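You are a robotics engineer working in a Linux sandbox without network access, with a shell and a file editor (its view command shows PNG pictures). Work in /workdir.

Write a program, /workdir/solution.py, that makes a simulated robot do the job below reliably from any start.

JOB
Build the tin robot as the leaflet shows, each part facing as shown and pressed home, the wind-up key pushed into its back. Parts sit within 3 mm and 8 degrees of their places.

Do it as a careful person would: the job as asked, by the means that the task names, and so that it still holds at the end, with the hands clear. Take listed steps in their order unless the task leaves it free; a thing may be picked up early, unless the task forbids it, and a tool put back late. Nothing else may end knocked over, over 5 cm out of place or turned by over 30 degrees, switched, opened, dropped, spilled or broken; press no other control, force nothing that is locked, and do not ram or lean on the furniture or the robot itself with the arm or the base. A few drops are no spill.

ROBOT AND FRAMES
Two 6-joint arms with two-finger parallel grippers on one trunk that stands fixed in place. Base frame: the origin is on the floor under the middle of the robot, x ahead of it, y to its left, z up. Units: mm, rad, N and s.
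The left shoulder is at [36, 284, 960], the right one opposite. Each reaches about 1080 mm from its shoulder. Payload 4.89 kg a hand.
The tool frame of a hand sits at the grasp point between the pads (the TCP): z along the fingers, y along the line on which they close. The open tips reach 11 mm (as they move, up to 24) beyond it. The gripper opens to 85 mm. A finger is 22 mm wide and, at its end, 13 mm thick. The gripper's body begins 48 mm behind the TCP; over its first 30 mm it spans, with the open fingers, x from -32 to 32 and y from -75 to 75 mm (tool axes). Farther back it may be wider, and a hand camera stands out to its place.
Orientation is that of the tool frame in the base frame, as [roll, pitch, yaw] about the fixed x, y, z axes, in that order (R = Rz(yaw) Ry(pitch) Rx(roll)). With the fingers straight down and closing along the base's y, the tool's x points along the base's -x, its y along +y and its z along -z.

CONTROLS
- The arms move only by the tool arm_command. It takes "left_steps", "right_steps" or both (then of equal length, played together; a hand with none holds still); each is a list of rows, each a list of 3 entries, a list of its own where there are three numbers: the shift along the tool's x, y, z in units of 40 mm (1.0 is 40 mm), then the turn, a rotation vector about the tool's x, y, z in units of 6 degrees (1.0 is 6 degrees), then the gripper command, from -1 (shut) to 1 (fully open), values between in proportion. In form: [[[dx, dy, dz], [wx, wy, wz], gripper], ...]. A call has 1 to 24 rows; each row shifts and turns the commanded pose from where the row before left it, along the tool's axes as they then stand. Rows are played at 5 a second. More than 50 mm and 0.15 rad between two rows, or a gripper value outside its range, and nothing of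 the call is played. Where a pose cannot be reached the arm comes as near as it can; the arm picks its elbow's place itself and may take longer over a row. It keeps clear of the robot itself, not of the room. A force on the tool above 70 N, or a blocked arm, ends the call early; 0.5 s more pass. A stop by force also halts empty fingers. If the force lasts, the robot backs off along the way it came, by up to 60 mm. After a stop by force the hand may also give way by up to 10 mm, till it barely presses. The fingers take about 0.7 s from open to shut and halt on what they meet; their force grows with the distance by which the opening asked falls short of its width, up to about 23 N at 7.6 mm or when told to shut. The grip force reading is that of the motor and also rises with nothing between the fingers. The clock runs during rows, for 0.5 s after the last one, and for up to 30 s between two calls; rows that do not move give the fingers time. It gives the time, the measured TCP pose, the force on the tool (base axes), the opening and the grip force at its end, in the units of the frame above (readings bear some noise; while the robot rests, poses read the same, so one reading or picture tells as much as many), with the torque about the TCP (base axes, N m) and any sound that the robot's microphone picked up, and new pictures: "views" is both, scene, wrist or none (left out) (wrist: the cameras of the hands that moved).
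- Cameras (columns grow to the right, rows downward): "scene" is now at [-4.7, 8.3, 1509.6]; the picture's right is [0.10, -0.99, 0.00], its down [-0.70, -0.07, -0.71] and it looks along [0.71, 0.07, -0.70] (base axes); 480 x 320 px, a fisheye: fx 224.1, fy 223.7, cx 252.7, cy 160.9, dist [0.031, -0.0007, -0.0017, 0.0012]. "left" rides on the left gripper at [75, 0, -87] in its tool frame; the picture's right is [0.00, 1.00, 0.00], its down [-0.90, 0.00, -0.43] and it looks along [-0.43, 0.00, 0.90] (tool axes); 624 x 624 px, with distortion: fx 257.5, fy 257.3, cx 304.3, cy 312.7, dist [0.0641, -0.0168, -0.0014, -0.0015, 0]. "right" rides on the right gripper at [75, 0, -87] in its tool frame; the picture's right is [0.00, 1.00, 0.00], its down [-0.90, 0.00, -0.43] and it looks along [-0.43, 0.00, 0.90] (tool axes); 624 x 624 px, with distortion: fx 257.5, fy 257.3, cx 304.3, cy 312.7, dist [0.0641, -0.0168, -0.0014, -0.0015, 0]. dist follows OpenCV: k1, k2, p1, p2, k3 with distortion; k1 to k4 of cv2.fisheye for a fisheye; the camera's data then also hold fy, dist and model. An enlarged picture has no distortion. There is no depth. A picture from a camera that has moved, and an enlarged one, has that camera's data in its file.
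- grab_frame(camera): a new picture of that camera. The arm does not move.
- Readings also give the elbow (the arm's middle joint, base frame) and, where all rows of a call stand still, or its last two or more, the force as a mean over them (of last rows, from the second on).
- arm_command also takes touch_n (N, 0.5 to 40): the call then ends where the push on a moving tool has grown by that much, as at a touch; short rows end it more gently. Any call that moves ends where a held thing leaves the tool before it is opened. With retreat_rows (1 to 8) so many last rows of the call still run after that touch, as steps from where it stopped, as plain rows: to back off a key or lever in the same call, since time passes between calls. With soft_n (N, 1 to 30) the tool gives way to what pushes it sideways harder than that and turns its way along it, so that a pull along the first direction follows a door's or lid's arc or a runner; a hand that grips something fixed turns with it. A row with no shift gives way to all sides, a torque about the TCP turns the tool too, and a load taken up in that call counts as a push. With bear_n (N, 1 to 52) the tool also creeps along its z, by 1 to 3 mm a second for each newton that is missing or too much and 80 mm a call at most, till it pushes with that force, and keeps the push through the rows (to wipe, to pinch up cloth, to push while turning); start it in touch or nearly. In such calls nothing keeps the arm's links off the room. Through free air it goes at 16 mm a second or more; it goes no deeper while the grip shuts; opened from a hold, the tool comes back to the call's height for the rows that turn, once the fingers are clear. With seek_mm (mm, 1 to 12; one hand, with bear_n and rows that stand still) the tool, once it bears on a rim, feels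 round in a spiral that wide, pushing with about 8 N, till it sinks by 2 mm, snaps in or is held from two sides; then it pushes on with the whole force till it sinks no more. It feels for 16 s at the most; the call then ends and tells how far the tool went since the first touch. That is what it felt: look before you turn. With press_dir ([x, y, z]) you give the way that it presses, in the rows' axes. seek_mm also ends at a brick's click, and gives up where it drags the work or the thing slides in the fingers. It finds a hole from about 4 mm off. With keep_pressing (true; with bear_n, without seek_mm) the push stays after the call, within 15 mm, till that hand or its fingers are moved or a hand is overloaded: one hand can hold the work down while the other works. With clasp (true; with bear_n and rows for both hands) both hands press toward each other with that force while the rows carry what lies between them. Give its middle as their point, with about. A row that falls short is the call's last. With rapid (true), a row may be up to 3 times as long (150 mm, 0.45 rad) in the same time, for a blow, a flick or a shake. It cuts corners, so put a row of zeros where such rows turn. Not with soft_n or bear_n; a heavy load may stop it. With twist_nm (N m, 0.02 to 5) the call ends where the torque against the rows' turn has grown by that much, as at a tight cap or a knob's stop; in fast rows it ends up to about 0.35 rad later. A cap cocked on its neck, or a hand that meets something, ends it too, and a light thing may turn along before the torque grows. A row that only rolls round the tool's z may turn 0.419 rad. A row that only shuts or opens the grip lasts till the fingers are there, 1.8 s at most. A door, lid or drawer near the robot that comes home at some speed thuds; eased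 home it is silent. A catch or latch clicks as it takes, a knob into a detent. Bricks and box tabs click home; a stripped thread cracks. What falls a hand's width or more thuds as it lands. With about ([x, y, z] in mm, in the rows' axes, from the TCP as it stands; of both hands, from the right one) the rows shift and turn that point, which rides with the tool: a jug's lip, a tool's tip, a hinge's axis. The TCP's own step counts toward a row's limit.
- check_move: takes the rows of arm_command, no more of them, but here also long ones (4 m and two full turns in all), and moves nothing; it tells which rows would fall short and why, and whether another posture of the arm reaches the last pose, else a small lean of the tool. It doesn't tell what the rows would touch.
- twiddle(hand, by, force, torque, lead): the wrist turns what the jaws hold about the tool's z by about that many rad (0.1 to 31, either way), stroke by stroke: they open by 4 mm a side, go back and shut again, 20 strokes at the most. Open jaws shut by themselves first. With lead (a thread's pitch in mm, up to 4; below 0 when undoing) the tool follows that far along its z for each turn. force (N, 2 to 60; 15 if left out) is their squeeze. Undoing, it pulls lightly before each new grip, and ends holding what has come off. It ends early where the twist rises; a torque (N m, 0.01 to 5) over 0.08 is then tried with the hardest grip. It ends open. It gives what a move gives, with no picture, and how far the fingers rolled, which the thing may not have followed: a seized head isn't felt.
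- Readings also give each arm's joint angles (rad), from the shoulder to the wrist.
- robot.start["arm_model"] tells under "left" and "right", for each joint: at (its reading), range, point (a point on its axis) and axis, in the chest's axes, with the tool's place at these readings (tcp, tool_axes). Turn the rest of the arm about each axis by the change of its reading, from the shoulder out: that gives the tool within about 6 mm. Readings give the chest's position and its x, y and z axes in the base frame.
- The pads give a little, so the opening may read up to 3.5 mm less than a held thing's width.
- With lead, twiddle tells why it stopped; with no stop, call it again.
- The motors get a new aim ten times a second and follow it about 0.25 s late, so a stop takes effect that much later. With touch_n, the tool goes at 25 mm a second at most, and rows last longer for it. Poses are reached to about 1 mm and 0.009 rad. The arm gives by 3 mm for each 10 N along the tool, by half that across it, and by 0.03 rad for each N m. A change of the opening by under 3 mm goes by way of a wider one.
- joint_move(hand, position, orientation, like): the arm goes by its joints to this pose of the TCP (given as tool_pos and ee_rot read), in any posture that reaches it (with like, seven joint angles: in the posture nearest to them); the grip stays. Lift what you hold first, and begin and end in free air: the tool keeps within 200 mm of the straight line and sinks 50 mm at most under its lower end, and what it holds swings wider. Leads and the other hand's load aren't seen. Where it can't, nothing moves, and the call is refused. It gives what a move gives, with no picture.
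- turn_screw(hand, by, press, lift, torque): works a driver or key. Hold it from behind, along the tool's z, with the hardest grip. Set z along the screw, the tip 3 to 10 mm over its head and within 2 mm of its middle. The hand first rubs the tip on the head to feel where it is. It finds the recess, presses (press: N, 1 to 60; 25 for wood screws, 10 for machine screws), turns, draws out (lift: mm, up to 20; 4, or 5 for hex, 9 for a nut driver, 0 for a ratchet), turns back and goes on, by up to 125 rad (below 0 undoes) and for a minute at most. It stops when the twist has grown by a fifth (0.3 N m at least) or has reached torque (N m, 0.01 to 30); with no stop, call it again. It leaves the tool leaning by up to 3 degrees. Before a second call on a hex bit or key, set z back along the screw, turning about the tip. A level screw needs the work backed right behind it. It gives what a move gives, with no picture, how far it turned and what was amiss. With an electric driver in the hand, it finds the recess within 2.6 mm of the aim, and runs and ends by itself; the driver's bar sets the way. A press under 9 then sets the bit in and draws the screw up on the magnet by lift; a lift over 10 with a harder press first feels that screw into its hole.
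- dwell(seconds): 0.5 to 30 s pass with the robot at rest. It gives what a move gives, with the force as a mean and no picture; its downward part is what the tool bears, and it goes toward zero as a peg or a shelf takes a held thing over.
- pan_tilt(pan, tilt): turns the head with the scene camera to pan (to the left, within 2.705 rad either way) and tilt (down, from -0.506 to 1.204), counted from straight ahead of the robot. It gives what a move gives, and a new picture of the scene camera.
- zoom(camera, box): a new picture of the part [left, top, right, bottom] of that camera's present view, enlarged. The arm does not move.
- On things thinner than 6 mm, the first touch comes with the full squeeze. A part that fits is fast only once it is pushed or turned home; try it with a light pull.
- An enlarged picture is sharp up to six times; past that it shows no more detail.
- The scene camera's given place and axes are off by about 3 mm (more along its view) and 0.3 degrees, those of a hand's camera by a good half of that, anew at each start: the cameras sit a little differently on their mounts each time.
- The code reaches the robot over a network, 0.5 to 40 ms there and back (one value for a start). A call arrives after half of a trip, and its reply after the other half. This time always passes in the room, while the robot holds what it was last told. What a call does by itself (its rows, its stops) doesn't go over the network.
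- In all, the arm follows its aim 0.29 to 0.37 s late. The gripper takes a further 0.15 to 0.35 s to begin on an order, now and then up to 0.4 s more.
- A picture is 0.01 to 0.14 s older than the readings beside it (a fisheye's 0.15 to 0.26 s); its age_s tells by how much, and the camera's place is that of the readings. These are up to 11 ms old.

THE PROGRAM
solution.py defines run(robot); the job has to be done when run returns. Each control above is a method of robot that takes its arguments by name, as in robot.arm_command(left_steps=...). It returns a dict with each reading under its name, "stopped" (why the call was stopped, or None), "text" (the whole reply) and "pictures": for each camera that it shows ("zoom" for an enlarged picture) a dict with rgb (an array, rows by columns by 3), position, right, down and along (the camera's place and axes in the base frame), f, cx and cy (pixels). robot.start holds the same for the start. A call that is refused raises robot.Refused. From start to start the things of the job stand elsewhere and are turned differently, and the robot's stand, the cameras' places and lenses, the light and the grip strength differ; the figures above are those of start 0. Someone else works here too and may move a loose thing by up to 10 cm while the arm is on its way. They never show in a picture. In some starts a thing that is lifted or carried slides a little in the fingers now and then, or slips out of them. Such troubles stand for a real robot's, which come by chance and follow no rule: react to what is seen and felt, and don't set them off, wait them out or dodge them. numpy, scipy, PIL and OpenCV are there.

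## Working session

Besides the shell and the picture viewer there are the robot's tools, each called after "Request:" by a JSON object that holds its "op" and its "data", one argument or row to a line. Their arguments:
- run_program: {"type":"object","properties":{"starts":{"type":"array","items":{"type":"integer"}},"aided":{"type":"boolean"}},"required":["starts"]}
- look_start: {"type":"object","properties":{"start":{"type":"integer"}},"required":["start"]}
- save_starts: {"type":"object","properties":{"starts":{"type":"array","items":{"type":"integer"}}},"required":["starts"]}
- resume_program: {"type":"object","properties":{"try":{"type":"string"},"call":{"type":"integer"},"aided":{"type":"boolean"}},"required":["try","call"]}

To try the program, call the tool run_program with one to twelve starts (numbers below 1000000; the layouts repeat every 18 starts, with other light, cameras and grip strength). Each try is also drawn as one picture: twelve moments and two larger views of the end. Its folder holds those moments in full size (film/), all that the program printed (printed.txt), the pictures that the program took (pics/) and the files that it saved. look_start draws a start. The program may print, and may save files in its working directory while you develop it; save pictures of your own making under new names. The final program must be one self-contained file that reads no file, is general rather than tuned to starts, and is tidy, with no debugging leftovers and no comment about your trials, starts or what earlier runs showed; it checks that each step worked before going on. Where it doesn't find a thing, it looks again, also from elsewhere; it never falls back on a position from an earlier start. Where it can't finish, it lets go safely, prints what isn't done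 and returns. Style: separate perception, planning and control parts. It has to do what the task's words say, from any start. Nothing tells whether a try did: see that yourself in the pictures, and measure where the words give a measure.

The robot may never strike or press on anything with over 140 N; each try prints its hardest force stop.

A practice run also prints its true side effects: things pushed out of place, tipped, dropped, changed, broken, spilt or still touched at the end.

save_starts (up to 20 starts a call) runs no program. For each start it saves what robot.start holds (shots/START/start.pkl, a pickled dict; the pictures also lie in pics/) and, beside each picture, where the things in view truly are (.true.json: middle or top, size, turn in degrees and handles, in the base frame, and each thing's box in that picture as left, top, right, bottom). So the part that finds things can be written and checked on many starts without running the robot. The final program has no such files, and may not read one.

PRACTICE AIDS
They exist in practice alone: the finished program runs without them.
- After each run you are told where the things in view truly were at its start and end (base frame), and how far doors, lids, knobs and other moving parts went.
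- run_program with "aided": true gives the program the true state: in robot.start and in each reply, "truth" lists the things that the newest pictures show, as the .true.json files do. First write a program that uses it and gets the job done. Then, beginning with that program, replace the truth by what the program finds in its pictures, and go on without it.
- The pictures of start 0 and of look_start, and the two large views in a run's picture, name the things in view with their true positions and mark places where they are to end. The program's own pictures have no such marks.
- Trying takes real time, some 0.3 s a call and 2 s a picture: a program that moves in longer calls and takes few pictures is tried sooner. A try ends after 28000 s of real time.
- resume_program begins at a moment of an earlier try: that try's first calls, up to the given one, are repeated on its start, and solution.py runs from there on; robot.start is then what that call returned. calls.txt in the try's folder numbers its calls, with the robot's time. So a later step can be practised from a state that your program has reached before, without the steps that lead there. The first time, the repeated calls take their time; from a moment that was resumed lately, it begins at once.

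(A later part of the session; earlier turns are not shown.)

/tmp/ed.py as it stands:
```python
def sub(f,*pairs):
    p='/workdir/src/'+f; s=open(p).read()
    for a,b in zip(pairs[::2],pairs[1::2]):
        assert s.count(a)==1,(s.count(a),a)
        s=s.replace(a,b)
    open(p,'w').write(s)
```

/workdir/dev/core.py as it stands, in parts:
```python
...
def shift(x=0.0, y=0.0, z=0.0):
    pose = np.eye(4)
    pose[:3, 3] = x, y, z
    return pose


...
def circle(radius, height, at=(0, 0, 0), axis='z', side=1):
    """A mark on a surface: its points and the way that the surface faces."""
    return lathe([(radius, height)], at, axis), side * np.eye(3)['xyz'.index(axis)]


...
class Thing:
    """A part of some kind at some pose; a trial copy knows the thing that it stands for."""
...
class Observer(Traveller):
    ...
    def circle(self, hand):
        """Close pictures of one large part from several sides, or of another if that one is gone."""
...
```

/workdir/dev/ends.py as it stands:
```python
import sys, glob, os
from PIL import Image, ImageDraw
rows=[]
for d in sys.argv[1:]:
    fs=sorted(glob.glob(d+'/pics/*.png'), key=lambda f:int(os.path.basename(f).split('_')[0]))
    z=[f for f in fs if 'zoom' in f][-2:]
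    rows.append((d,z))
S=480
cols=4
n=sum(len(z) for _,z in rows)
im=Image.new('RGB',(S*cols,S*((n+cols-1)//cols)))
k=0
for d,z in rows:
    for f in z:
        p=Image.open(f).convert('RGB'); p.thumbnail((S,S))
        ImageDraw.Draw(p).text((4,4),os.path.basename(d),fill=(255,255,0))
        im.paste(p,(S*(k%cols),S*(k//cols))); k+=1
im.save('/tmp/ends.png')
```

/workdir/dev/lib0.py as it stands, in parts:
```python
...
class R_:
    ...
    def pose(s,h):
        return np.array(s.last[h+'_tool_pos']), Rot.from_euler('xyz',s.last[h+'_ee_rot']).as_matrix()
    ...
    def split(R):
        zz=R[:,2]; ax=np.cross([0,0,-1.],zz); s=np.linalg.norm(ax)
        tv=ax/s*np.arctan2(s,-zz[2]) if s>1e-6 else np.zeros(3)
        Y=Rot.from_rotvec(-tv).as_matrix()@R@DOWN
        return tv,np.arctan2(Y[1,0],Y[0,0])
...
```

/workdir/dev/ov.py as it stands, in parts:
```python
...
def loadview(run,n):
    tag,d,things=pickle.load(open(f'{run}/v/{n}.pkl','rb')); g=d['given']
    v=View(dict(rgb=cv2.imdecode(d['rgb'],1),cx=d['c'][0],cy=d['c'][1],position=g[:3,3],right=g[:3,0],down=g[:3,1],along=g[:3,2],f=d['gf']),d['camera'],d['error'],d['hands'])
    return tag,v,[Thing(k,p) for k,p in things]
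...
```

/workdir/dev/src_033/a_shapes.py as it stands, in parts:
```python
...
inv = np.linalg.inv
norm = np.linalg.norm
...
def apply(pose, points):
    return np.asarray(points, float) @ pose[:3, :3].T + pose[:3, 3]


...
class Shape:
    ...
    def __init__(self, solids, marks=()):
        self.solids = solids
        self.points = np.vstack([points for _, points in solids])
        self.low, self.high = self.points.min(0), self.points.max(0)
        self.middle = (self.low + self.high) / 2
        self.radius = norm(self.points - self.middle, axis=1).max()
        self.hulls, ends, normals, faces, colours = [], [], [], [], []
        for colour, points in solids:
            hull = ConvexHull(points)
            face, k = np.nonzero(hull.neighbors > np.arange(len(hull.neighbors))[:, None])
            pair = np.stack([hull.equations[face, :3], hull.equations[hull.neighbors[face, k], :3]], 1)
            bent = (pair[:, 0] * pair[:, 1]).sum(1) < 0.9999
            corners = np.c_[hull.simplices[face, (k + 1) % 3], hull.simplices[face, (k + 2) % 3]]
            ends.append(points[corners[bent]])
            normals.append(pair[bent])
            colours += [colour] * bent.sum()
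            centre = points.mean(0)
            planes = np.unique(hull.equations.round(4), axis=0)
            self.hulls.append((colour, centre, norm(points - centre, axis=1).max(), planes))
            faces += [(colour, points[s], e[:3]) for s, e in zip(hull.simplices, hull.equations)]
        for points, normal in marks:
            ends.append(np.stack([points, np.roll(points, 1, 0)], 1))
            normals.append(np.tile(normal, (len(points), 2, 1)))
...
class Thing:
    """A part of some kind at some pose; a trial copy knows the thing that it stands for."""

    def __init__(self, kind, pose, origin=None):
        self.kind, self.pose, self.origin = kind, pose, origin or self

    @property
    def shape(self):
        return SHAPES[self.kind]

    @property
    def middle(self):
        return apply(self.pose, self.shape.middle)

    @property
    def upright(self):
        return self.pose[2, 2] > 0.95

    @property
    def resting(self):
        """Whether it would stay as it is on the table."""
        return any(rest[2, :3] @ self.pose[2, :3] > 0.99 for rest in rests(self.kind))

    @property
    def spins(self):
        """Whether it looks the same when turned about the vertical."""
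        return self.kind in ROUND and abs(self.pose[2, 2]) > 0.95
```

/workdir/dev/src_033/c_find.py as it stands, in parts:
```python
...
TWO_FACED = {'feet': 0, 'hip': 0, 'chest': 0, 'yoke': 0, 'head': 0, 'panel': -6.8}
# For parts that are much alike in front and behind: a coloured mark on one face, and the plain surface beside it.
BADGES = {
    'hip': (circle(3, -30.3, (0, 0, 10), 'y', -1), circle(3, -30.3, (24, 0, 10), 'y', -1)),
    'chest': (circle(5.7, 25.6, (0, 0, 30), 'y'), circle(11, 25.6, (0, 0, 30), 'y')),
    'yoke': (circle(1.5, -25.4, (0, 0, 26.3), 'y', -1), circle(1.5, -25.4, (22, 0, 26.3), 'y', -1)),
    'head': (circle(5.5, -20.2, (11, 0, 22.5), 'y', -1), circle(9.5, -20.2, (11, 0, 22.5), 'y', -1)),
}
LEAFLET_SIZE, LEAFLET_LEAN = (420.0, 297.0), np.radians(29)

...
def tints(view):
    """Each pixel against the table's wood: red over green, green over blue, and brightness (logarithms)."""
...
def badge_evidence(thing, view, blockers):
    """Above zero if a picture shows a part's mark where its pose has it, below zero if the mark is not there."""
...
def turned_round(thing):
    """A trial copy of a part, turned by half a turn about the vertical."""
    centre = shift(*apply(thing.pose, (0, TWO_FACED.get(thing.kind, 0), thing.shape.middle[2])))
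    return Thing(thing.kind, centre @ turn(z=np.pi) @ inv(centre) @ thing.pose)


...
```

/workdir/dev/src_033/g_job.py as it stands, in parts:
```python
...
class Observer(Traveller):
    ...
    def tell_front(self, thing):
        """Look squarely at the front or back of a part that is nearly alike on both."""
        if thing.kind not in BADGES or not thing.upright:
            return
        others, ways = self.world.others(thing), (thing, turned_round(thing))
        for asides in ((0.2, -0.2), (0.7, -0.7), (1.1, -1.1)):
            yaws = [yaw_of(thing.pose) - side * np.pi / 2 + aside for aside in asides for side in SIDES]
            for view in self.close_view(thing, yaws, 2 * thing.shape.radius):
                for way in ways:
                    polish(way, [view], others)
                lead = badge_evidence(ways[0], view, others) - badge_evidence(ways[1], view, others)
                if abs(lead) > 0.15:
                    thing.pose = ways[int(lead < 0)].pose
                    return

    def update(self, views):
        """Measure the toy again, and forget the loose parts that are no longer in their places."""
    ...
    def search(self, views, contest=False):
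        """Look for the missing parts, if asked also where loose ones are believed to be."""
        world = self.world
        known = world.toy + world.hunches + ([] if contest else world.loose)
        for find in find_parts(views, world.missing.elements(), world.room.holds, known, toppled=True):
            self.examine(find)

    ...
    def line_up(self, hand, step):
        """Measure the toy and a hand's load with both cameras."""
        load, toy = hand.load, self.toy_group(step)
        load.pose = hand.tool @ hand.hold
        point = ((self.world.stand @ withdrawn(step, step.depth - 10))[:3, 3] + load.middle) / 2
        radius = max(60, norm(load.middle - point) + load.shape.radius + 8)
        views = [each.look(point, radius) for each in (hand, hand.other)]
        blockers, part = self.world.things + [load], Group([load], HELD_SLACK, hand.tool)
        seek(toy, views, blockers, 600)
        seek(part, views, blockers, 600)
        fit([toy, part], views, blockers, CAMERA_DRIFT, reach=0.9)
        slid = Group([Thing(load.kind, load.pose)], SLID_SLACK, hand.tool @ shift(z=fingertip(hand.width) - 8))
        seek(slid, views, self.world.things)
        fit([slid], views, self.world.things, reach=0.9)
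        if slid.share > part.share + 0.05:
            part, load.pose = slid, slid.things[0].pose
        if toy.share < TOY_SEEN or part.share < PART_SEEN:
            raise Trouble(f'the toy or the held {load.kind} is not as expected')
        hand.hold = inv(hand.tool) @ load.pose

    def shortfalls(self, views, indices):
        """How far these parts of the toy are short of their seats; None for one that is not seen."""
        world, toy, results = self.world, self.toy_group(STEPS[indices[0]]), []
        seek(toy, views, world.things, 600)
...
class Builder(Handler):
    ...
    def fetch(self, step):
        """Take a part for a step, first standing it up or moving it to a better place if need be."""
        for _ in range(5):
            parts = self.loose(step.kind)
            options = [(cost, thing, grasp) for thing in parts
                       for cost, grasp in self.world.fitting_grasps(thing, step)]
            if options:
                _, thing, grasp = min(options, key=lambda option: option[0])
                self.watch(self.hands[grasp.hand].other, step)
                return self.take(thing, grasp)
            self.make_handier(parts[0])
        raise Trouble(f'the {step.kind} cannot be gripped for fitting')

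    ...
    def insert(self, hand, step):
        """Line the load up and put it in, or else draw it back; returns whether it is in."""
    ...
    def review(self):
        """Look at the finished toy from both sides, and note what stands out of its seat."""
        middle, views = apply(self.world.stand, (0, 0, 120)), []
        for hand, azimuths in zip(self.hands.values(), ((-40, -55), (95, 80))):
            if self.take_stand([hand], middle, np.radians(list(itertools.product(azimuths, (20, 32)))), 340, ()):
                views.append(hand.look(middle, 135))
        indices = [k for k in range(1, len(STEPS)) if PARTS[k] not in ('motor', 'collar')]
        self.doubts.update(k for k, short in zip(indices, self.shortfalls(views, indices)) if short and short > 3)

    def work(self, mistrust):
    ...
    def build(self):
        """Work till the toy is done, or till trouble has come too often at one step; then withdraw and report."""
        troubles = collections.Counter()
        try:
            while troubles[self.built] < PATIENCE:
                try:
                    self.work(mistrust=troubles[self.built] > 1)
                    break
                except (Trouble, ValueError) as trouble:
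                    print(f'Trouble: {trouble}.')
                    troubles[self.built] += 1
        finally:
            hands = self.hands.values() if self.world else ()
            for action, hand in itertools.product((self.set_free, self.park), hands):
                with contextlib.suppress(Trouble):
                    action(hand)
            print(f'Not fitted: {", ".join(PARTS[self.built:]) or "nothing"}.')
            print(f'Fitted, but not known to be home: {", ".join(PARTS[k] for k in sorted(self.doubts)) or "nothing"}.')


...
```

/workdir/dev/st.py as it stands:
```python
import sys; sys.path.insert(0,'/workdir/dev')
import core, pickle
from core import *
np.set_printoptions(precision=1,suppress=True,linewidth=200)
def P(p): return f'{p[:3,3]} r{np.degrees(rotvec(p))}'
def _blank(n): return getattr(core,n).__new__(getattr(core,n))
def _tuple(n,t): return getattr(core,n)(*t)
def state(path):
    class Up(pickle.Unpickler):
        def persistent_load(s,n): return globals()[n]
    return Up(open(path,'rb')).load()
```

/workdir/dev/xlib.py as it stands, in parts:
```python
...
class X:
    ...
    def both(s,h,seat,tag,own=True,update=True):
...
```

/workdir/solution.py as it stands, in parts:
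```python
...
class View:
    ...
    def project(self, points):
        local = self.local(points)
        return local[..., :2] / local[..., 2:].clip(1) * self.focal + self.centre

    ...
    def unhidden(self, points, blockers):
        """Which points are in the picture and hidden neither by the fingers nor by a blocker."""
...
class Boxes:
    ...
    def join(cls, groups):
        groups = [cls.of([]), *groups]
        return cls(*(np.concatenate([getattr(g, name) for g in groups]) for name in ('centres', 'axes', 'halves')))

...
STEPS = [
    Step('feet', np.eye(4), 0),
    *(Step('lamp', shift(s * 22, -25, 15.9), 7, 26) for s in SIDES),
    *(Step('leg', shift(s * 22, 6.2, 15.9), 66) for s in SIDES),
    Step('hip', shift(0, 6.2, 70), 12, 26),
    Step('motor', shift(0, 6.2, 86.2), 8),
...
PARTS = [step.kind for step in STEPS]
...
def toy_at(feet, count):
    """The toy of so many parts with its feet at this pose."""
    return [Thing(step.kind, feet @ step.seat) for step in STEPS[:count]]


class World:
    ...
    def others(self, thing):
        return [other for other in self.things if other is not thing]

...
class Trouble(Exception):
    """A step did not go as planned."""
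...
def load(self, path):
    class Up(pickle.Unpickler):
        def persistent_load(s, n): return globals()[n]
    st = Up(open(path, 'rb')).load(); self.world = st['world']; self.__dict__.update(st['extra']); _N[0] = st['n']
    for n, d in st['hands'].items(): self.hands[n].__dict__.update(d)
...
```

```bash
cd /workdir; cat dev/fake.py; sed -n 14,45p runs/033_start15/trace.txt | grep -v "fit search" | cut -c1-250
```

```text
"""Kinematic stand-in: tests planning and routes with perfect perception."""
import sys; sys.path.insert(0,'/workdir/dev')
from st import *
import time, traceback, io
TOPPLE=float(sys.argv[2]) if len(sys.argv)>2 else 0
class Fake:
    class Refused(Exception): pass
    def __init__(s):
        s.tool={'left':tool_at((620,184,1088)),'right':tool_at((588,-310,1100))}; s.w={'left':85.,'right':85.}; s.t=0; s.closing=0; s.calls=0; s.pics=0; s.notes=[]; s.start=s.reply(); s.start['pictures']={'left':None,'right':None}
    def reply(s,stopped=None,text=''):
        d=dict(time=s.t,stopped=stopped,text=text)
        for h in HANDS: d[h+'_tool_pos']=s.tool[h][:3,3].copy(); d[h+'_ee_rot']=Rotation.from_matrix(s.tool[h][:3,:3]).as_euler('xyz'); d[h+'_grip_width']=s.w[h]; d[h+'_ft_force']=np.zeros(3)
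        return d
    def dwell(s,seconds): s.t+=seconds; return s.reply()
    def arm_command(s,left_steps=None,right_steps=None,**o):
        s.calls+=1; n=len(left_steps or right_steps); assert 1<=n<=24; s.t+=0.5+0.2*n
        for h,rows in(('left',left_steps),('right',right_steps)):
            for d,w,g in rows or ():
                assert norm(d)*40<=50 and norm(w)*np.radians(6)<=0.15 and -1<=g<=1,(norm(d)*40,norm(w)*np.radians(6))
                s.tool[h]=s.tool[h]@shift(*np.array(d)*40)@turn(*np.array(w)*np.radians(6))
                if not solve_arm(h,s.tool[h]): s.notes.append(f'unreachable {h} {s.tool[h][:3,3]}')
                want=(g+1)*42.5
                if want==0 or abs(want-s.closing+10)<1e-6: s.w[h]=s.closing
                else: s.w[h]=want
        if 'soft_n' not in o and 'bear_n' not in o and len(rows or [0])==2: s.t+=0.9
        return s.reply(text='heard: snap' if 'bear_n' in o else '')
def room_of(front,L):
    R=Room.__new__(Room); R.front=front; R.leaflet=L; half,height=LEAFLET_SIZE[0]/2+20,LEAFLET_SIZE[1]
    R.boxes=Boxes.join([Boxes.of([((-3,120),(-half,half),(-60,height+5))]).at(L@turn(y=LEAFLET_LEAN)),Boxes.of([((20,220),(-half,half),(0,30))]).at(L)]); return R
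def layout(s):
    if s<18:
        F,front,L=pickle.load(open(f'/workdir/dev/tiles/found{s}.pkl','rb')); w=World(room_of(front,L)); w.loose=[Thing(k,p) for k,p,_ in F]; return w
    r=np.random.default_rng(s); front=r.choice([535,585,635]); R=room_of(front,on_table(front+r.uniform(390,460),r.uniform(-140,140),r.uniform(-.17,.17))); T=[]; cy=r.uniform(-120,120)
    for k in PARTS:
        while 1:
            t=Thing(k,on_table(r.uniform(front+20,front+420),cy+r.uniform(-380,380),r.uniform(-3.14,3.14))); pts=apply(t.pose,t.shape.skin)
            if R.holds(pts,10).all() and boxes_of([t]).gap(R.boxes)>25 and boxes_of([t]).gap(boxes_of(T))>22 and min(norm(t.middle[:2]-(60,y)) for y in(420,-420))<1025: T.append(t); break
    w=World(R); w.loose=T; return w
class B(Builder):
    def pic(s,n): s.body.robot.pics+=n
    def look_around(s):
        s.wide_views()
        if s.world: s.body.robot.notes.append('look_around'); return
        s.world=layout(s.n)
        for h in s.hands.values():
            if len(s.circle(h))<3: s.body.robot.notes.append('few calib views')
        for t in s.world.loose: s.tell_front(t)
        if TOPPLE:
            r=np.random.default_rng(s.n)
            for t in s.world.loose:
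                if r.random()<TOPPLE and t.kind not in('feet','hip','key'):
                    R=[x for x in rests(t.kind)[1:] if x[2,2]>-.3 or t.kind in('lamp','beacon','motor','head')]; x=R[r.integers(len(R))]
                    c=Thing(t.kind,on_table(*t.middle[:2],r.uniform(0,6.28))@shift(*-apply(x,t.shape.middle)[:2])@x)
                    if boxes_of([c]).gap(s.world.obstacles(t))>0: t.pose=c.pose
    def examine(s,find):
        n=len([v for yaws in SIDE_YAWS for v in s.close_view(find,yaws,75)])
        if n<3: s.body.robot.notes.append(f'examine {n}')
    def sight(s,*a,**k): s.pic(1); return True
    def line_up(s,hand,step):
        s.pic(2); o=hand.other; eye=o.tool@CAMERA_IN_TOOL; l=apply(inv(eye),(s.world.toy[0].pose@step.seat)[:3,3])
        if not(200<l[2]<400 and norm(l[:2])<130): s.body.robot.notes.append(f'no watcher {step.kind}')
    def shortfalls(s,v,k): return [0.]*len(k)
    def take(s,t,g): s.body.robot.closing=g.width; s.takes+=1; return super().take(t,g)
    def park(s,h): s.parks+=1; return super().park(h)
def look(s,p,r): s.body.robot.pics+=1
Hand.look=look; core.polish=lambda *a:1; core.badge_evidence=lambda t,*a: float(t.pose is not None and not hasattr(t,"flip")); _tr=core.turned_round
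def tr(t): x=_tr(t); x.flip=1; return x
core.turned_round=tr
if __name__=='__main__':
  for n in eval(sys.argv[1]):
    r=Fake(); b=B(r); b.n=n; b.parks=b.takes=0; t=time.process_time()
    out=io.StringIO()
    try:
        with contextlib.redirect_stdout(out): b.build()
    except Exception: print(traceback.format_exc()[-700:])
    print(n,'parts',len(b.world.toy),f't {r.t:.0f} calls {r.calls} pics {r.pics} takes {b.takes} parks {b.parks} cpu {time.process_time()-t:.0f}',r.notes[:4],set(l for l in out.getvalue().split('\n') if l and 'nothing' not in l) or '',flush=True)
[125 c56]   fit put_down [22] hip 0.53/352 [-1.1 -0.1  0. ] r[-0.   0.  -0.3]
[132 c58]   fit take [23] head 0.62/355 [0.6 0.1 0. ] r[ 0.  -0.   0.2]
[140 c61]    shut 52.0
[140 c61]   took head 663.9,-42.4,0 right w 52.0 (54.8) tilt 0 [0.5 0.  0.9] r[0. 0. 0.]
[140 c61]   put head 680.0,-390.0,90 tilt 0
[147 c64]    > r {'soft_n': 30, 'touch_n': 3} [0.2 0.5 0.5] w 52.0 z 771.4 stopped in row 22 (right hand): the force on the t 
[155 c67]   fit put_down [24] head 0.63/354 [-0.2  0.4 -0. ] r[ 0.  -0.   0.4]
[159 c69]   fit take [25] aerial 0.60/91 [0.5 0.2 0. ] r[ 0. -0.  0.]
[165 c71]    shut 12.2
[165 c71]   took aerial 681.4,-95.2,24 right w 12.2 (12.0) tilt 0 [-0.1  0.   0.1] r[0. 0. 0.]
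[165 c71]   put aerial 770.0,-180.0,0 tilt 0
[169 c73]    > r {'soft_n': 30, 'touch_n': 3} [ 0.4 -0.1  0.8] w 12.2 z 766.1 stopped in row 22 (right hand): the force on the t 
[177 c76]   fit put_down [26] aerial 0.61/91 [-0.1  0.1  0. ] r[0. 0. 0.]
[182 c78]   fit take [27] leg 0.47/203 [-0.2  0.2  0. ] r[0. 0. 0.]
[188 c80]    shut 28.7
[188 c80]   took leg 666.0,32.9,-4 left w 28.7 (30.0) tilt 0 [0.4 0.  0.1] r[0. 0. 0.]
[188 c80]   put leg 710.0,330.0,0 tilt 0
[192 c82]    > l {'soft_n': 30, 'touch_n': 3} [-0.6 -0.7  1.3] w 28.7 z 794.1 stopped in row 21 (left hand): the force on the to 
[200 c85]   fit put_down [28] leg 0.49/204 [-0.1  0.5  0. ] r[-0. -0.  0.]
[200 c85] == state foundation call 85 cpu 37
[203 c87]   fit take [29] feet 0.03/856 [-1.   0.5  0. ] r[-0.  0. -1.]
[203 c87] TROUBLE in take the feet is not where it should be
[203 c87] == state look_around call 87 cpu 38
[219 c103]   find ['feet'] [30, 31, 32, 33, 34, 35, 36, 37] [('feet 704.6,-112.9,-64', np.float64(0.86))]
```

```bash
cd /workdir; cat > /tmp/e.py <<'EOF'
import sys; sys.path.insert(0,'/workdir/dev')
from ed import sub
sub('a_shapes.py',
'''    """A part of some kind at some pose; a trial copy knows the thing that it stands for."""

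''',
'''    """A part of some kind at some pose; a trial copy knows the thing that it stands for."""

    front_known = False

''')
sub('c_find.py',
"""# For parts that are much alike in front and behind: a coloured mark on one face, and the plain surface beside it.
""",
"""# For parts that are much alike in front and behind: a mark on one face, and the plain surface beside it.
# The head's mark is dark, the others are golden.
""",
"""    colours = []
    for points, _ in BADGES[thing.kind]:
        points = apply(thing.pose, points)
        u, v = view.project(points[view.unhidden(points, {thing, *blockers})]).round().astype(int).T
        if len(u) < len(points) / 2:
            return 0.0
        colours.append(np.log(np.median(view.smooth[v, u], axis=0) + 0.05))
    return norm(colours[0] - colours[1]) - 0.5
""",
"""    _, gold, light = tints(view)
    signal, levels = -light if thing.kind == 'head' else gold, []
    for points, normal in BADGES[thing.kind]:
        points = apply(thing.pose, points)
        u, v = view.project(points[view.unhidden(points, {thing, *blockers})]).round().astype(int).T
        ray = view.eye - points[0]
        if len(u) < len(points) / 2 or ray @ thing.pose[:3, :3] @ normal < 0.25 * norm(ray):
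            return 0.0
        levels.append(np.median(signal[v, u]))
    return levels[0] - levels[1] - 0.4


def faces_away(thing, views, blockers):
    \"\"\"Whether the pictures show a part's back where its pose has the front.\"\"\"
    return thing.kind in BADGES and DECISIVE < sum(
        badge_evidence(turned_round(thing), view, blockers) - badge_evidence(thing, view, blockers) for view in views)
""",
"""LEAFLET_SIZE, LEAFLET_LEAN =""",
"""DECISIVE = 0.15
LEAFLET_SIZE, LEAFLET_LEAN =""")
sub('g_job.py',
'''        """Look squarely at the front or back of a part that is nearly alike on both."""
        if thing.kind not in BADGES or not thing.upright:
            return
''',
'''        """Look squarely at a part that is nearly alike in front and behind; returns whether no doubt is left."""
        if thing.kind not in BADGES or thing.front_known or not thing.upright:
            return True
''',
"""                if abs(lead) > 0.15:
                    thing.pose = ways[int(lead < 0)].pose
                    return
""",
"""                if abs(lead) > DECISIVE:
                    thing.pose, thing.front_known = ways[int(lead < 0)].pose, True
                    return True
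        return False
""",
"""        hand.hold = inv(hand.tool) @ load.pose
""",
"""        hand.hold = inv(hand.tool) @ load.pose
        if faces_away(load, views, self.world.things):
            load.front_known = False
            raise Trouble(f'the held {load.kind} faces the wrong way')
""",
"""            options = [(cost, thing, grasp) for thing in parts
""",
"""            options = [(cost, thing, grasp) for thing in parts if self.tell_front(thing)
""",
'''"""Look at the finished toy from both sides, and note what stands out of its seat."""''',
'''"""Look at the finished toy from both sides, and note what stands out of its seat or faces the wrong way."""''',
"""        self.doubts.update(k for k, short in zip(indices, self.shortfalls(views, indices)) if short and short > 3)
""",
"""        for k, short in zip(indices, self.shortfalls(views, indices)):
            thing = self.world.toy[k]
            if (short or 0) > 3 or faces_away(thing, views, self.world.others(thing)):
                self.doubts.add(k)
""",
"""print(f'Fitted, but not known to be home: {", ".join(PARTS[k] for k in sorted(self.doubts)) or "nothing"}.')""",
"""print(f'Fitted, but in doubt: {", ".join(PARTS[k] for k in sorted(self.doubts)) or "nothing"}.')""")
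EOF
python3 /tmp/e.py; ./build.sh; awk 'length>120' solution.py
cat > dev/t_badge3.py <<'EOF'
import sys; sys.path.insert(0,'/workdir/dev')
from ov import *
import glob,re
by=collections.defaultdict(list)
for tr in sorted(glob.glob('runs/02[6-9]*/trace.txt')+glob.glob('runs/03*/trace.txt')):
    run=tr[:-10]
    for l in open(tr):
        if '  badge ' in l:
            w=l.split(); tag,v,T=loadview(run,int(w[-2]))
            if len(T)==1 and T[0].kind==w[3]: by['table '+w[3]].append(round(float(badge_evidence(T[0],v,[])),2))
        m=re.search(r'fit line_up \[(\d+), (\d+)\] (hip|chest|yoke|head) ',l)
        if m:
            V=[loadview(run,int(n)) for n in m.groups()[:2]]; t=V[0][2][-1]; vs=[x[1] for x in V]
            by['held '+m[3]].append((int(faces_away(t,vs,[])),int(faces_away(turned_round(t),vs,[]))))
    L=[l for l in open(tr) if re.search(r'fit shortfalls \[\d+, \d+\] yoke',l)]
    if L:
        ns=list(map(int,re.search(r'\[(\d+), (\d+)\]',L[-1]).groups())); vs=[loadview(run,n)[1] for n in ns]; a=loadview(run,ns[0])[2][0]
        toy=toy_at(a.pose@inv(STEPS[-1].seat),18)
        print(run,[(t.kind,[round(float(badge_evidence(w,v,[o for o in toy if o is not t])),2) for v in vs for w in (t,turned_round(t))]) for t in toy if t.kind in BADGES])
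for k,v in by.items(): print(k,sorted(v))
EOF
python3 dev/t_badge3.py
```

```text
runs/026_start0 [('hip', [1.21, 0.0, 0.0, 0.0]), ('chest', [0.0, 0.0, 0.0, 0.0]), ('yoke', [0.0, 0.0, 0.0, 0.0]), ('head', [0.29, 0.0, 0.0, 0.0])]
runs/027_start1 [('hip', [1.17, 0.0, 0.0, 0.0]), ('chest', [0.0, 0.0, 0.0, 0.0]), ('yoke', [1.48, 0.0, 0.0, 0.0]), ('head', [-0.01, 0.0, 0.0, 0.0])]
runs/027_start2 [('hip', [1.24, 0.0, 0.0, 0.0]), ('chest', [0.0, 0.0, 0.0, 0.0]), ('yoke', [1.63, 0.0, 0.0, 0.0]), ('head', [0.63, 0.0, 0.0, 0.0])]
runs/027_start4 [('hip', [1.31, 0.0, 0.0, 0.0]), ('chest', [0.0, 0.0, 0.0, 0.0]), ('yoke', [1.67, 0.0, 0.0, 0.0]), ('head', [0.78, 0.0, 0.0, 0.0])]
runs/032_start10 [('hip', [1.27, 0.0, 0.0, 0.0]), ('chest', [0.0, 0.0, 0.0, 0.0]), ('yoke', [1.02, 0.0, 0.0, 0.0]), ('head', [0.72, 0.0, 0.0, 0.0])]
runs/032_start11 [('hip', [1.22, 0.0, 0.0, 0.0]), ('chest', [0.0, 0.0, 0.0, 0.0]), ('yoke', [1.44, 0.0, 0.0, 0.0]), ('head', [0.11, 0.0, 0.0, 0.0])]
runs/032_start12 [('hip', [1.36, 0.0, 0.0, 0.0]), ('chest', [0.0, 0.0, 0.0, 0.0]), ('yoke', [1.84, 0.0, 0.0, 0.0]), ('head', [0.72, 0.0, 0.0, 0.0])]
runs/032_start13 [('hip', [1.23, 0.0, 0.0, 0.0]), ('chest', [0.0, 0.0, 0.0, 0.0]), ('yoke', [1.17, 0.0, 0.0, 0.0]), ('head', [0.46, 0.0, 0.0, 0.0])]
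runs/033_start14 [('hip', [1.27, 0.0, 0.0, 0.0]), ('chest', [0.0, 0.0, 0.0, 0.0]), ('yoke', [1.58, 0.0, 0.0, 0.0]), ('head', [-0.09, 0.0, 0.0, 0.0])]
runs/033_start15 [('hip', [1.0, 0.0, 0.0, 0.0]), ('chest', [0.0, 0.0, 0.0, 0.0]), ('yoke', [-0.38, 0.0, 0.0, 0.0]), ('head', [-0.2, 0.0, 0.0, 0.0])]
runs/033_start16 [('hip', [1.18, 0.0, 0.0, 0.0]), ('chest', [0.0, 0.0, 0.0, 0.0]), ('yoke', [1.32, 0.0, 0.0, 0.0]), ('head', [0.32, 0.0, 0.0, 0.0])]
runs/033_start17 [('hip', [1.17, 0.0, 0.0, 0.0]), ('chest', [0.0, 0.0, 0.0, 0.0]), ('yoke', [1.37, 0.0, 0.0, 0.0]), ('head', [0.7, 0.0, 0.0, 0.0])]
held hip [(0, 0), (0, 0), (0, 0), (0, 0), (0, 0), (0, 0), (0, 0), (0, 0), (0, 0), (0, 0), (0, 0), (0, 0), (0, 0), (0, 0), (0, 0), (0, 0)]
held chest [(0, 1), (0, 1), (0, 1), (0, 1), (0, 1), (0, 1), (0, 1), (0, 1), (0, 1), (0, 1), (0, 1), (0, 1), (0, 1), (0, 1)]
held yoke [(0, 1), (0, 1), (0, 1), (0, 1), (0, 1), (0, 1), (0, 1), (0, 1), (0, 1), (0, 1), (0, 1), (0, 1), (0, 1), (1, 0)]
held head [(0, 0), (0, 0), (0, 0), (0, 0), (0, 0), (0, 0), (0, 0), (0, 0), (0, 0), (0, 0), (0, 0), (0, 0), (0, 0)]
table hip [-0.49, -0.41, -0.39, -0.38, -0.38, -0.37, -0.36, -0.35, 0.54, 1.13, 1.15, 1.15, 1.2, 1.2, 1.27, 1.28, 1.33, 1.35, 1.36, 1.38, 1.39, 1.55, 1.57, 1.61, 1.89]
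table yoke [-0.54, -0.49, -0.43, -0.42, -0.41, -0.41, -0.41, -0.4, -0.39, -0.36, -0.34, 0.22, 1.03, 1.13, 1.13, 1.2, 1.31, 1.34, 1.36, 1.38, 1.38, 1.42, 1.53]
table head [-0.4, -0.4, -0.4, 0.42, 0.5, 0.5, 0.5, 0.54, 0.55, 0.56, 0.56, 0.59, 0.59, 0.59, 0.6, 0.6, 0.6, 0.61, 0.61, 0.66, 0.68, 0.74, 0.77]
table chest [-0.43, -0.43, -0.42, -0.42, -0.42, -0.41, -0.41, -0.4, -0.4, -0.4, -0.4, -0.4, -0.4, -0.4, -0.39, -0.39, -0.39, -0.39, -0.39, -0.39, -0.39, -0.39, -0.38, -0.38, -0.38, -0.37, 0.89, 0.97, 1.05]
```

```bash
cd /workdir; cat > /tmp/h.py <<'EOF'
import sys; sys.path.insert(0,'/workdir/dev')
from ov import *
import re
ims=[]
for run in ('runs/033_start15','runs/033_start14','runs/027_start1','runs/032_start12'):
    L=[l for l in open(run+'/trace.txt') if re.search(r'fit shortfalls \[\d+, \d+\] yoke',l)]
    ns=list(map(int,re.search(r'\[(\d+), (\d+)\]',L[-1]).groups())); _,v,T=loadview(run,ns[0]); a=T[0]
    toy=toy_at(a.pose@inv(STEPS[-1].seat),18); h=toy[14]
    im=cv2.resize(np.ascontiguousarray(v.rgb[...,::-1]),None,fx=4,fy=4,interpolation=cv2.INTER_CUBIC)
    for pts,_ in BADGES['head']:
        for q in v.project(apply(h.pose,pts)): cv2.circle(im,tuple((q*4+1.5).round().astype(int).tolist()),1,(255,0,255),-1)
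    c=v.project(h.middle)*4
    ims.append(cv2.getRectSubPix(im,(700,500),tuple(c.tolist()))[::-1,::-1])
cv2.imwrite('/tmp/ov.png',np.vstack([np.hstack(ims[:2]),np.hstack(ims[2:])]))
EOF
python3 /tmp/h.py
```

```text
(no output)
```

View /tmp/ov.png

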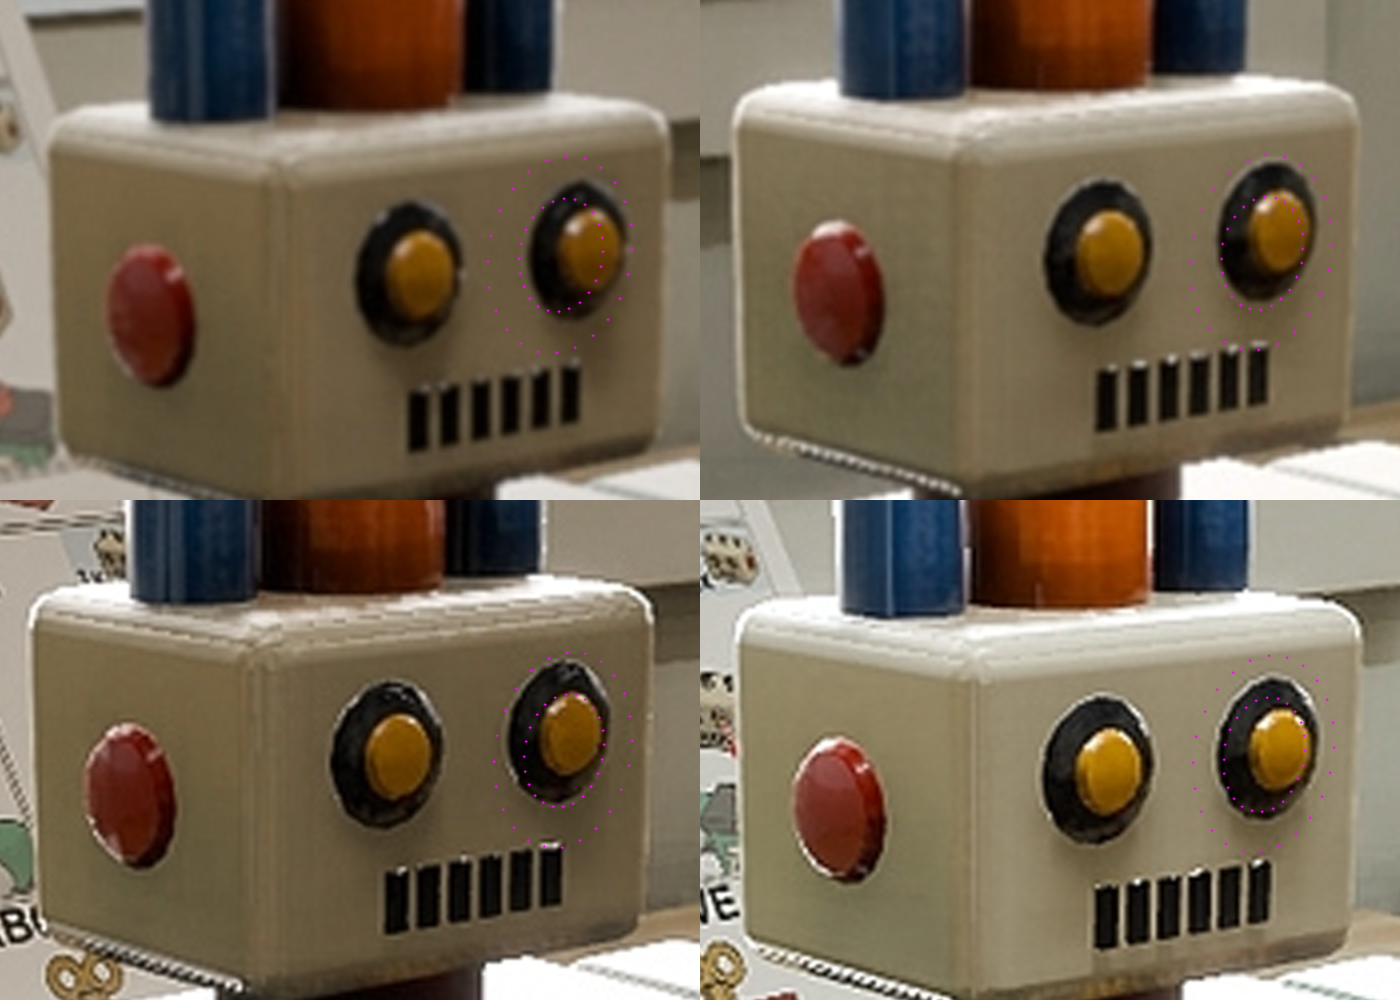

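```bash
cd /workdir; cat > /tmp/e.py <<'EOF'
import sys; sys.path.insert(0,'/workdir/dev')
from ed import sub
sub('c_find.py',
"""# For parts that are much alike in front and behind: a mark on one face, and the plain surface beside it.
# The head's mark is dark, the others are golden.
""",
"""# For parts that are much alike in front and behind: a golden mark on one face, and the plain surface beside it.
""",
"""circle(5.5, -20.2, (11, 0, 22.5), 'y', -1), circle(9.5, -20.2, (11, 0, 22.5), 'y', -1)""",
"""circle(2.4, -21.2, (11, 0, 22.5), 'y', -1), circle(9.5, -20.2, (11, 0, 22.5), 'y', -1)""",
"""(circle(1.5, -25.4, (0, 0, 26.3), 'y', -1), circle(1.5, -25.4, (22, 0, 26.3), 'y', -1))""",
"""(circle(2, -25.4, (0, 0, 26.3), 'y', -1), circle(2, -25.4, (22, 0, 26.3), 'y', -1))""",
"""    _, gold, light = tints(view)
    signal, levels = -light if thing.kind == 'head' else gold, []
""",
"""    gold, levels = tints(view)[1], []
""",
"np.median(signal[v, u])","np.percentile(gold[v, u], 80)",
"levels[0] - levels[1] - 0.4","levels[0] - levels[1] - 0.45")
EOF
python3 /tmp/e.py; ./build.sh; cat >> dev/t_badge3.py <<'EOF'
R=np.random.default_rng(1); out=collections.defaultdict(list)
for tr in sorted(glob.glob('runs/02[6-9]*/trace.txt')+glob.glob('runs/03*/trace.txt')):
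    run=tr[:-10]
    for l in open(tr):
        if '  badge ' in l:
            w=l.split(); tag,v,T=loadview(run,int(w[-2]))
            if len(T)==1 and T[0].kind==w[3]:
                e=badge_evidence(T[0],v,[])
                for _ in range(12):
                    a=R.uniform(0,6.28); t=Thing(T[0].kind,shift(2*np.cos(a),2*np.sin(a))@T[0].pose)
                    out[(w[3],bool(e>0))].append(badge_evidence(t,v,[]))
for k,v in sorted(out.items()): print(k,np.percentile(v,[0,2,10,50,90,98,100]).round(2))
EOF
python3 dev/t_badge3.py | cut -c1-230
```

```text
runs/026_start0 [('hip', [1.11, 0.0, 0.0, 0.0]), ('chest', [0.0, 0.0, 0.0, 0.0]), ('yoke', [0.0, 0.0, 0.0, 0.0]), ('head', [1.26, 0.0, 0.0, 0.0])]
runs/027_start1 [('hip', [1.16, 0.0, 0.0, 0.0]), ('chest', [0.0, 0.0, 0.0, 0.0]), ('yoke', [1.46, 0.0, 0.0, 0.0]), ('head', [1.22, 0.0, 0.0, 0.0])]
runs/027_start2 [('hip', [1.21, 0.0, 0.0, 0.0]), ('chest', [0.0, 0.0, 0.0, 0.0]), ('yoke', [1.46, 0.0, 0.0, 0.0]), ('head', [1.44, 0.0, 0.0, 0.0])]
runs/027_start4 [('hip', [1.3, 0.0, 0.0, 0.0]), ('chest', [0.0, 0.0, 0.0, 0.0]), ('yoke', [1.6, 0.0, 0.0, 0.0]), ('head', [1.37, 0.0, 0.0, 0.0])]
runs/032_start10 [('hip', [1.21, 0.0, 0.0, 0.0]), ('chest', [0.0, 0.0, 0.0, 0.0]), ('yoke', [1.4, 0.0, 0.0, 0.0]), ('head', [1.34, 0.0, 0.0, 0.0])]
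runs/032_start11 [('hip', [1.23, 0.0, 0.0, 0.0]), ('chest', [0.0, 0.0, 0.0, 0.0]), ('yoke', [1.35, 0.0, 0.0, 0.0]), ('head', [1.16, 0.0, 0.0, 0.0])]
runs/032_start12 [('hip', [1.33, 0.0, 0.0, 0.0]), ('chest', [0.0, 0.0, 0.0, 0.0]), ('yoke', [1.8, 0.0, 0.0, 0.0]), ('head', [1.49, 0.0, 0.0, 0.0])]
runs/032_start13 [('hip', [1.29, 0.0, 0.0, 0.0]), ('chest', [0.0, 0.0, 0.0, 0.0]), ('yoke', [1.21, 0.0, 0.0, 0.0]), ('head', [1.09, 0.0, 0.0, 0.0])]
runs/033_start14 [('hip', [1.21, 0.0, 0.0, 0.0]), ('chest', [0.0, 0.0, 0.0, 0.0]), ('yoke', [1.56, 0.0, 0.0, 0.0]), ('head', [1.36, 0.0, 0.0, 0.0])]
runs/033_start15 [('hip', [1.2, 0.0, 0.0, 0.0]), ('chest', [0.0, 0.0, 0.0, 0.0]), ('yoke', [-0.48, 0.0, 0.0, 0.0]), ('head', [0.95, 0.0, 0.0, 0.0])]
runs/033_start16 [('hip', [1.17, 0.0, 0.0, 0.0]), ('chest', [0.0, 0.0, 0.0, 0.0]), ('yoke', [1.14, 0.0, 0.0, 0.0]), ('head', [1.19, 0.0, 0.0, 0.0])]
runs/033_start17 [('hip', [1.17, 0.0, 0.0, 0.0]), ('chest', [0.0, 0.0, 0.0, 0.0]), ('yoke', [1.33, 0.0, 0.0, 0.0]), ('head', [1.14, 0.0, 0.0, 0.0])]
held hip [(0, 0), (0, 0), (0, 0), (0, 0), (0, 0), (0, 0), (0, 0), (0, 0), (0, 0), (0, 0), (0, 0), (0, 0), (0, 0), (0, 0), (0, 0), (0, 0)]
held chest [(0, 1), (0, 1), (0, 1), (0, 1), (0, 1), (0, 1), (0, 1), (0, 1), (0, 1), (0, 1), (0, 1), (0, 1), (0, 1), (0, 1)]
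held yoke [(0, 1), (0, 1), (0, 1), (0, 1), (0, 1), (0, 1), (0, 1), (0, 1), (0, 1), (0, 1), (0, 1), (0, 1), (0, 1), (1, 0)]
held head [(0, 0), (0, 0), (0, 0), (0, 0), (0, 0), (0, 0), (0, 0), (0, 0), (0, 0), (0, 0), (0, 0), (0, 0), (0, 0)]
table hip [-0.53, -0.46, -0.46, -0.44, -0.43, -0.4, -0.4, -0.38, 0.64, 1.09, 1.1, 1.1, 1.16, 1.17, 1.22, 1.23, 1.27, 1.3, 1.32, 1.36, 1.36, 1.52, 1.53, 1.61, 1.85]
table yoke [-0.58, -0.47, -0.46, -0.46, -0.46, -0.45, -0.45, -0.43, -0.42, -0.41, -0.41, 0.15, 1.0, 1.05, 1.17, 1.22, 1.29, 1.29, 1.29, 1.33, 1.4, 1.43, 1.52]
table head [-0.49, -0.46, -0.44, 0.34, 0.38, 0.41, 0.42, 0.43, 1.27, 1.29, 1.34, 1.35, 1.4, 1.4, 1.46, 1.46, 1.47, 1.49, 1.51, 1.55, 1.61, 1.66, 1.74]
table chest [-0.49, -0.48, -0.48, -0.48, -0.47, -0.47, -0.47, -0.47, -0.46, -0.46, -0.46, -0.46, -0.46, -0.45, -0.45, -0.45, -0.45, -0.45, -0.45, -0.44, -0.44, -0.44, -0.43, -0.43, -0.43, -0.42, 0.94, 0.96, 1.06]
('chest', False) [-0.49 -0.49 -0.48 -0.46 -0.44 -0.42 -0.41]
('chest', True) [0.33 0.38 0.45 0.67 0.81 0.86 0.91]
('head', False) [-0.51 -0.51 -0.49 -0.46 -0.45 -0.44 -0.44]
('head', True) [0.01 0.05 0.25 1.39 1.59 1.73 1.75]
('hip', False) [-0.57 -0.56 -0.51 -0.44 -0.39 -0.35 -0.32]
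('hip', True) [0.27 0.76 1.09 1.28 1.57 1.85 1.87]
('yoke', False) [-0.58 -0.57 -0.5  -0.44 -0.4  -0.38 -0.36]
('yoke', True) [0.04 0.15 0.99 1.28 1.42 1.57 1.58]
```

```bash
cd /workdir; python3 - <<'EOF'
import sys; sys.path.insert(0,'/workdir/dev')
from ed import sub
sub('c_find.py',"levels[0] - levels[1] - 0.45","levels[0] - levels[1] - 0.35")
EOF
./build.sh; python3 dev/t_badge3.py | grep "^held\|^(" | cut -c1-200; timeout 550 python3 dev/fake.py "range(0,18)" 2>&1 | tail -18
```

```text
held hip [(0, 0), (0, 0), (0, 0), (0, 0), (0, 0), (0, 0), (0, 0), (0, 0), (0, 0), (0, 0), (0, 0), (0, 0), (0, 0), (0, 0), (0, 0), (0, 0)]
held chest [(0, 1), (0, 1), (0, 1), (0, 1), (0, 1), (0, 1), (0, 1), (0, 1), (0, 1), (0, 1), (0, 1), (0, 1), (0, 1), (0, 1)]
held yoke [(0, 1), (0, 1), (0, 1), (0, 1), (0, 1), (0, 1), (0, 1), (0, 1), (0, 1), (0, 1), (0, 1), (0, 1), (0, 1), (1, 0)]
held head [(0, 0), (0, 0), (0, 0), (0, 0), (0, 0), (0, 0), (0, 0), (0, 0), (0, 0), (0, 0), (0, 0), (0, 0), (0, 0)]
('chest', False) [-0.39 -0.39 -0.38 -0.36 -0.34 -0.32 -0.31]
('chest', True) [0.43 0.48 0.55 0.77 0.91 0.96 1.01]
('head', False) [-0.41 -0.41 -0.39 -0.36 -0.35 -0.34 -0.34]
('head', True) [0.11 0.15 0.35 1.49 1.69 1.83 1.85]
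('hip', False) [-0.47 -0.46 -0.41 -0.34 -0.29 -0.25 -0.22]
('hip', True) [0.37 0.86 1.19 1.38 1.67 1.95 1.97]
('yoke', False) [-0.48 -0.47 -0.4  -0.34 -0.3  -0.28 -0.26]
('yoke', True) [0.14 0.25 1.09 1.38 1.52 1.67 1.68]
0 parts 18 t 656 calls 274 pics 104 takes 23 parks 5 cpu 12 [] 
1 parts 18 t 630 calls 258 pics 100 takes 20 parks 7 cpu 8 [] 
2 parts 18 t 753 calls 298 pics 108 takes 25 parks 5 cpu 11 [] 
3 parts 18 t 716 calls 293 pics 108 takes 24 parks 7 cpu 9 [] 
4 parts 18 t 650 calls 267 pics 101 takes 21 parks 9 cpu 8 [] 
5 parts 18 t 707 calls 286 pics 106 takes 23 parks 7 cpu 8 [] 
6 parts 18 t 625 calls 259 pics 100 takes 20 parks 6 cpu 6 [] 
7 parts 18 t 647 calls 260 pics 102 takes 21 parks 9 cpu 5 [] 
8 parts 18 t 632 calls 268 pics 102 takes 22 parks 3 cpu 10 [] 
9 parts 18 t 668 calls 280 pics 105 takes 23 parks 6 cpu 7 [] 
10 parts 18 t 619 calls 258 pics 100 takes 20 parks 8 cpu 4 [] 
11 parts 18 t 691 calls 285 pics 106 takes 23 parks 5 cpu 10 [] 
12 parts 18 t 734 calls 305 pics 110 takes 25 parks 8 cpu 12 [] 
13 parts 18 t 706 calls 289 pics 107 takes 24 parks 6 cpu 13 [] 
14 parts 18 t 615 calls 258 pics 100 takes 21 parks 3 cpu 13 [] 
15 parts 18 t 705 calls 286 pics 106 takes 23 parks 8 cpu 16 [] 
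16 parts 18 t 665 calls 276 pics 104 takes 23 parks 5 cpu 6 [] 
17 parts 18 t 631 calls 268 pics 102 takes 22 parks 5 cpu 4 [] 
```

```bash
cd /workdir; python3 dev/ends.py runs/033_start1[4-7]; for s in 14 15 16 17; do grep -c PUSH runs/033_start$s/trace.txt; grep -h "insert False\|short \[[2-9]\|short \[None\|NUDGE" runs/033_start$s/trace.txt | cut -c1-160; done
```

```text
0
0
[462 c211]   insert False [-1.   0.5 23.2] r[ 0.3 -0.1 -0.2]
[564 c266]   insert False [-0.9  0.3 34.5] r[ 0.1  0.1 -0.2]
1
0
```

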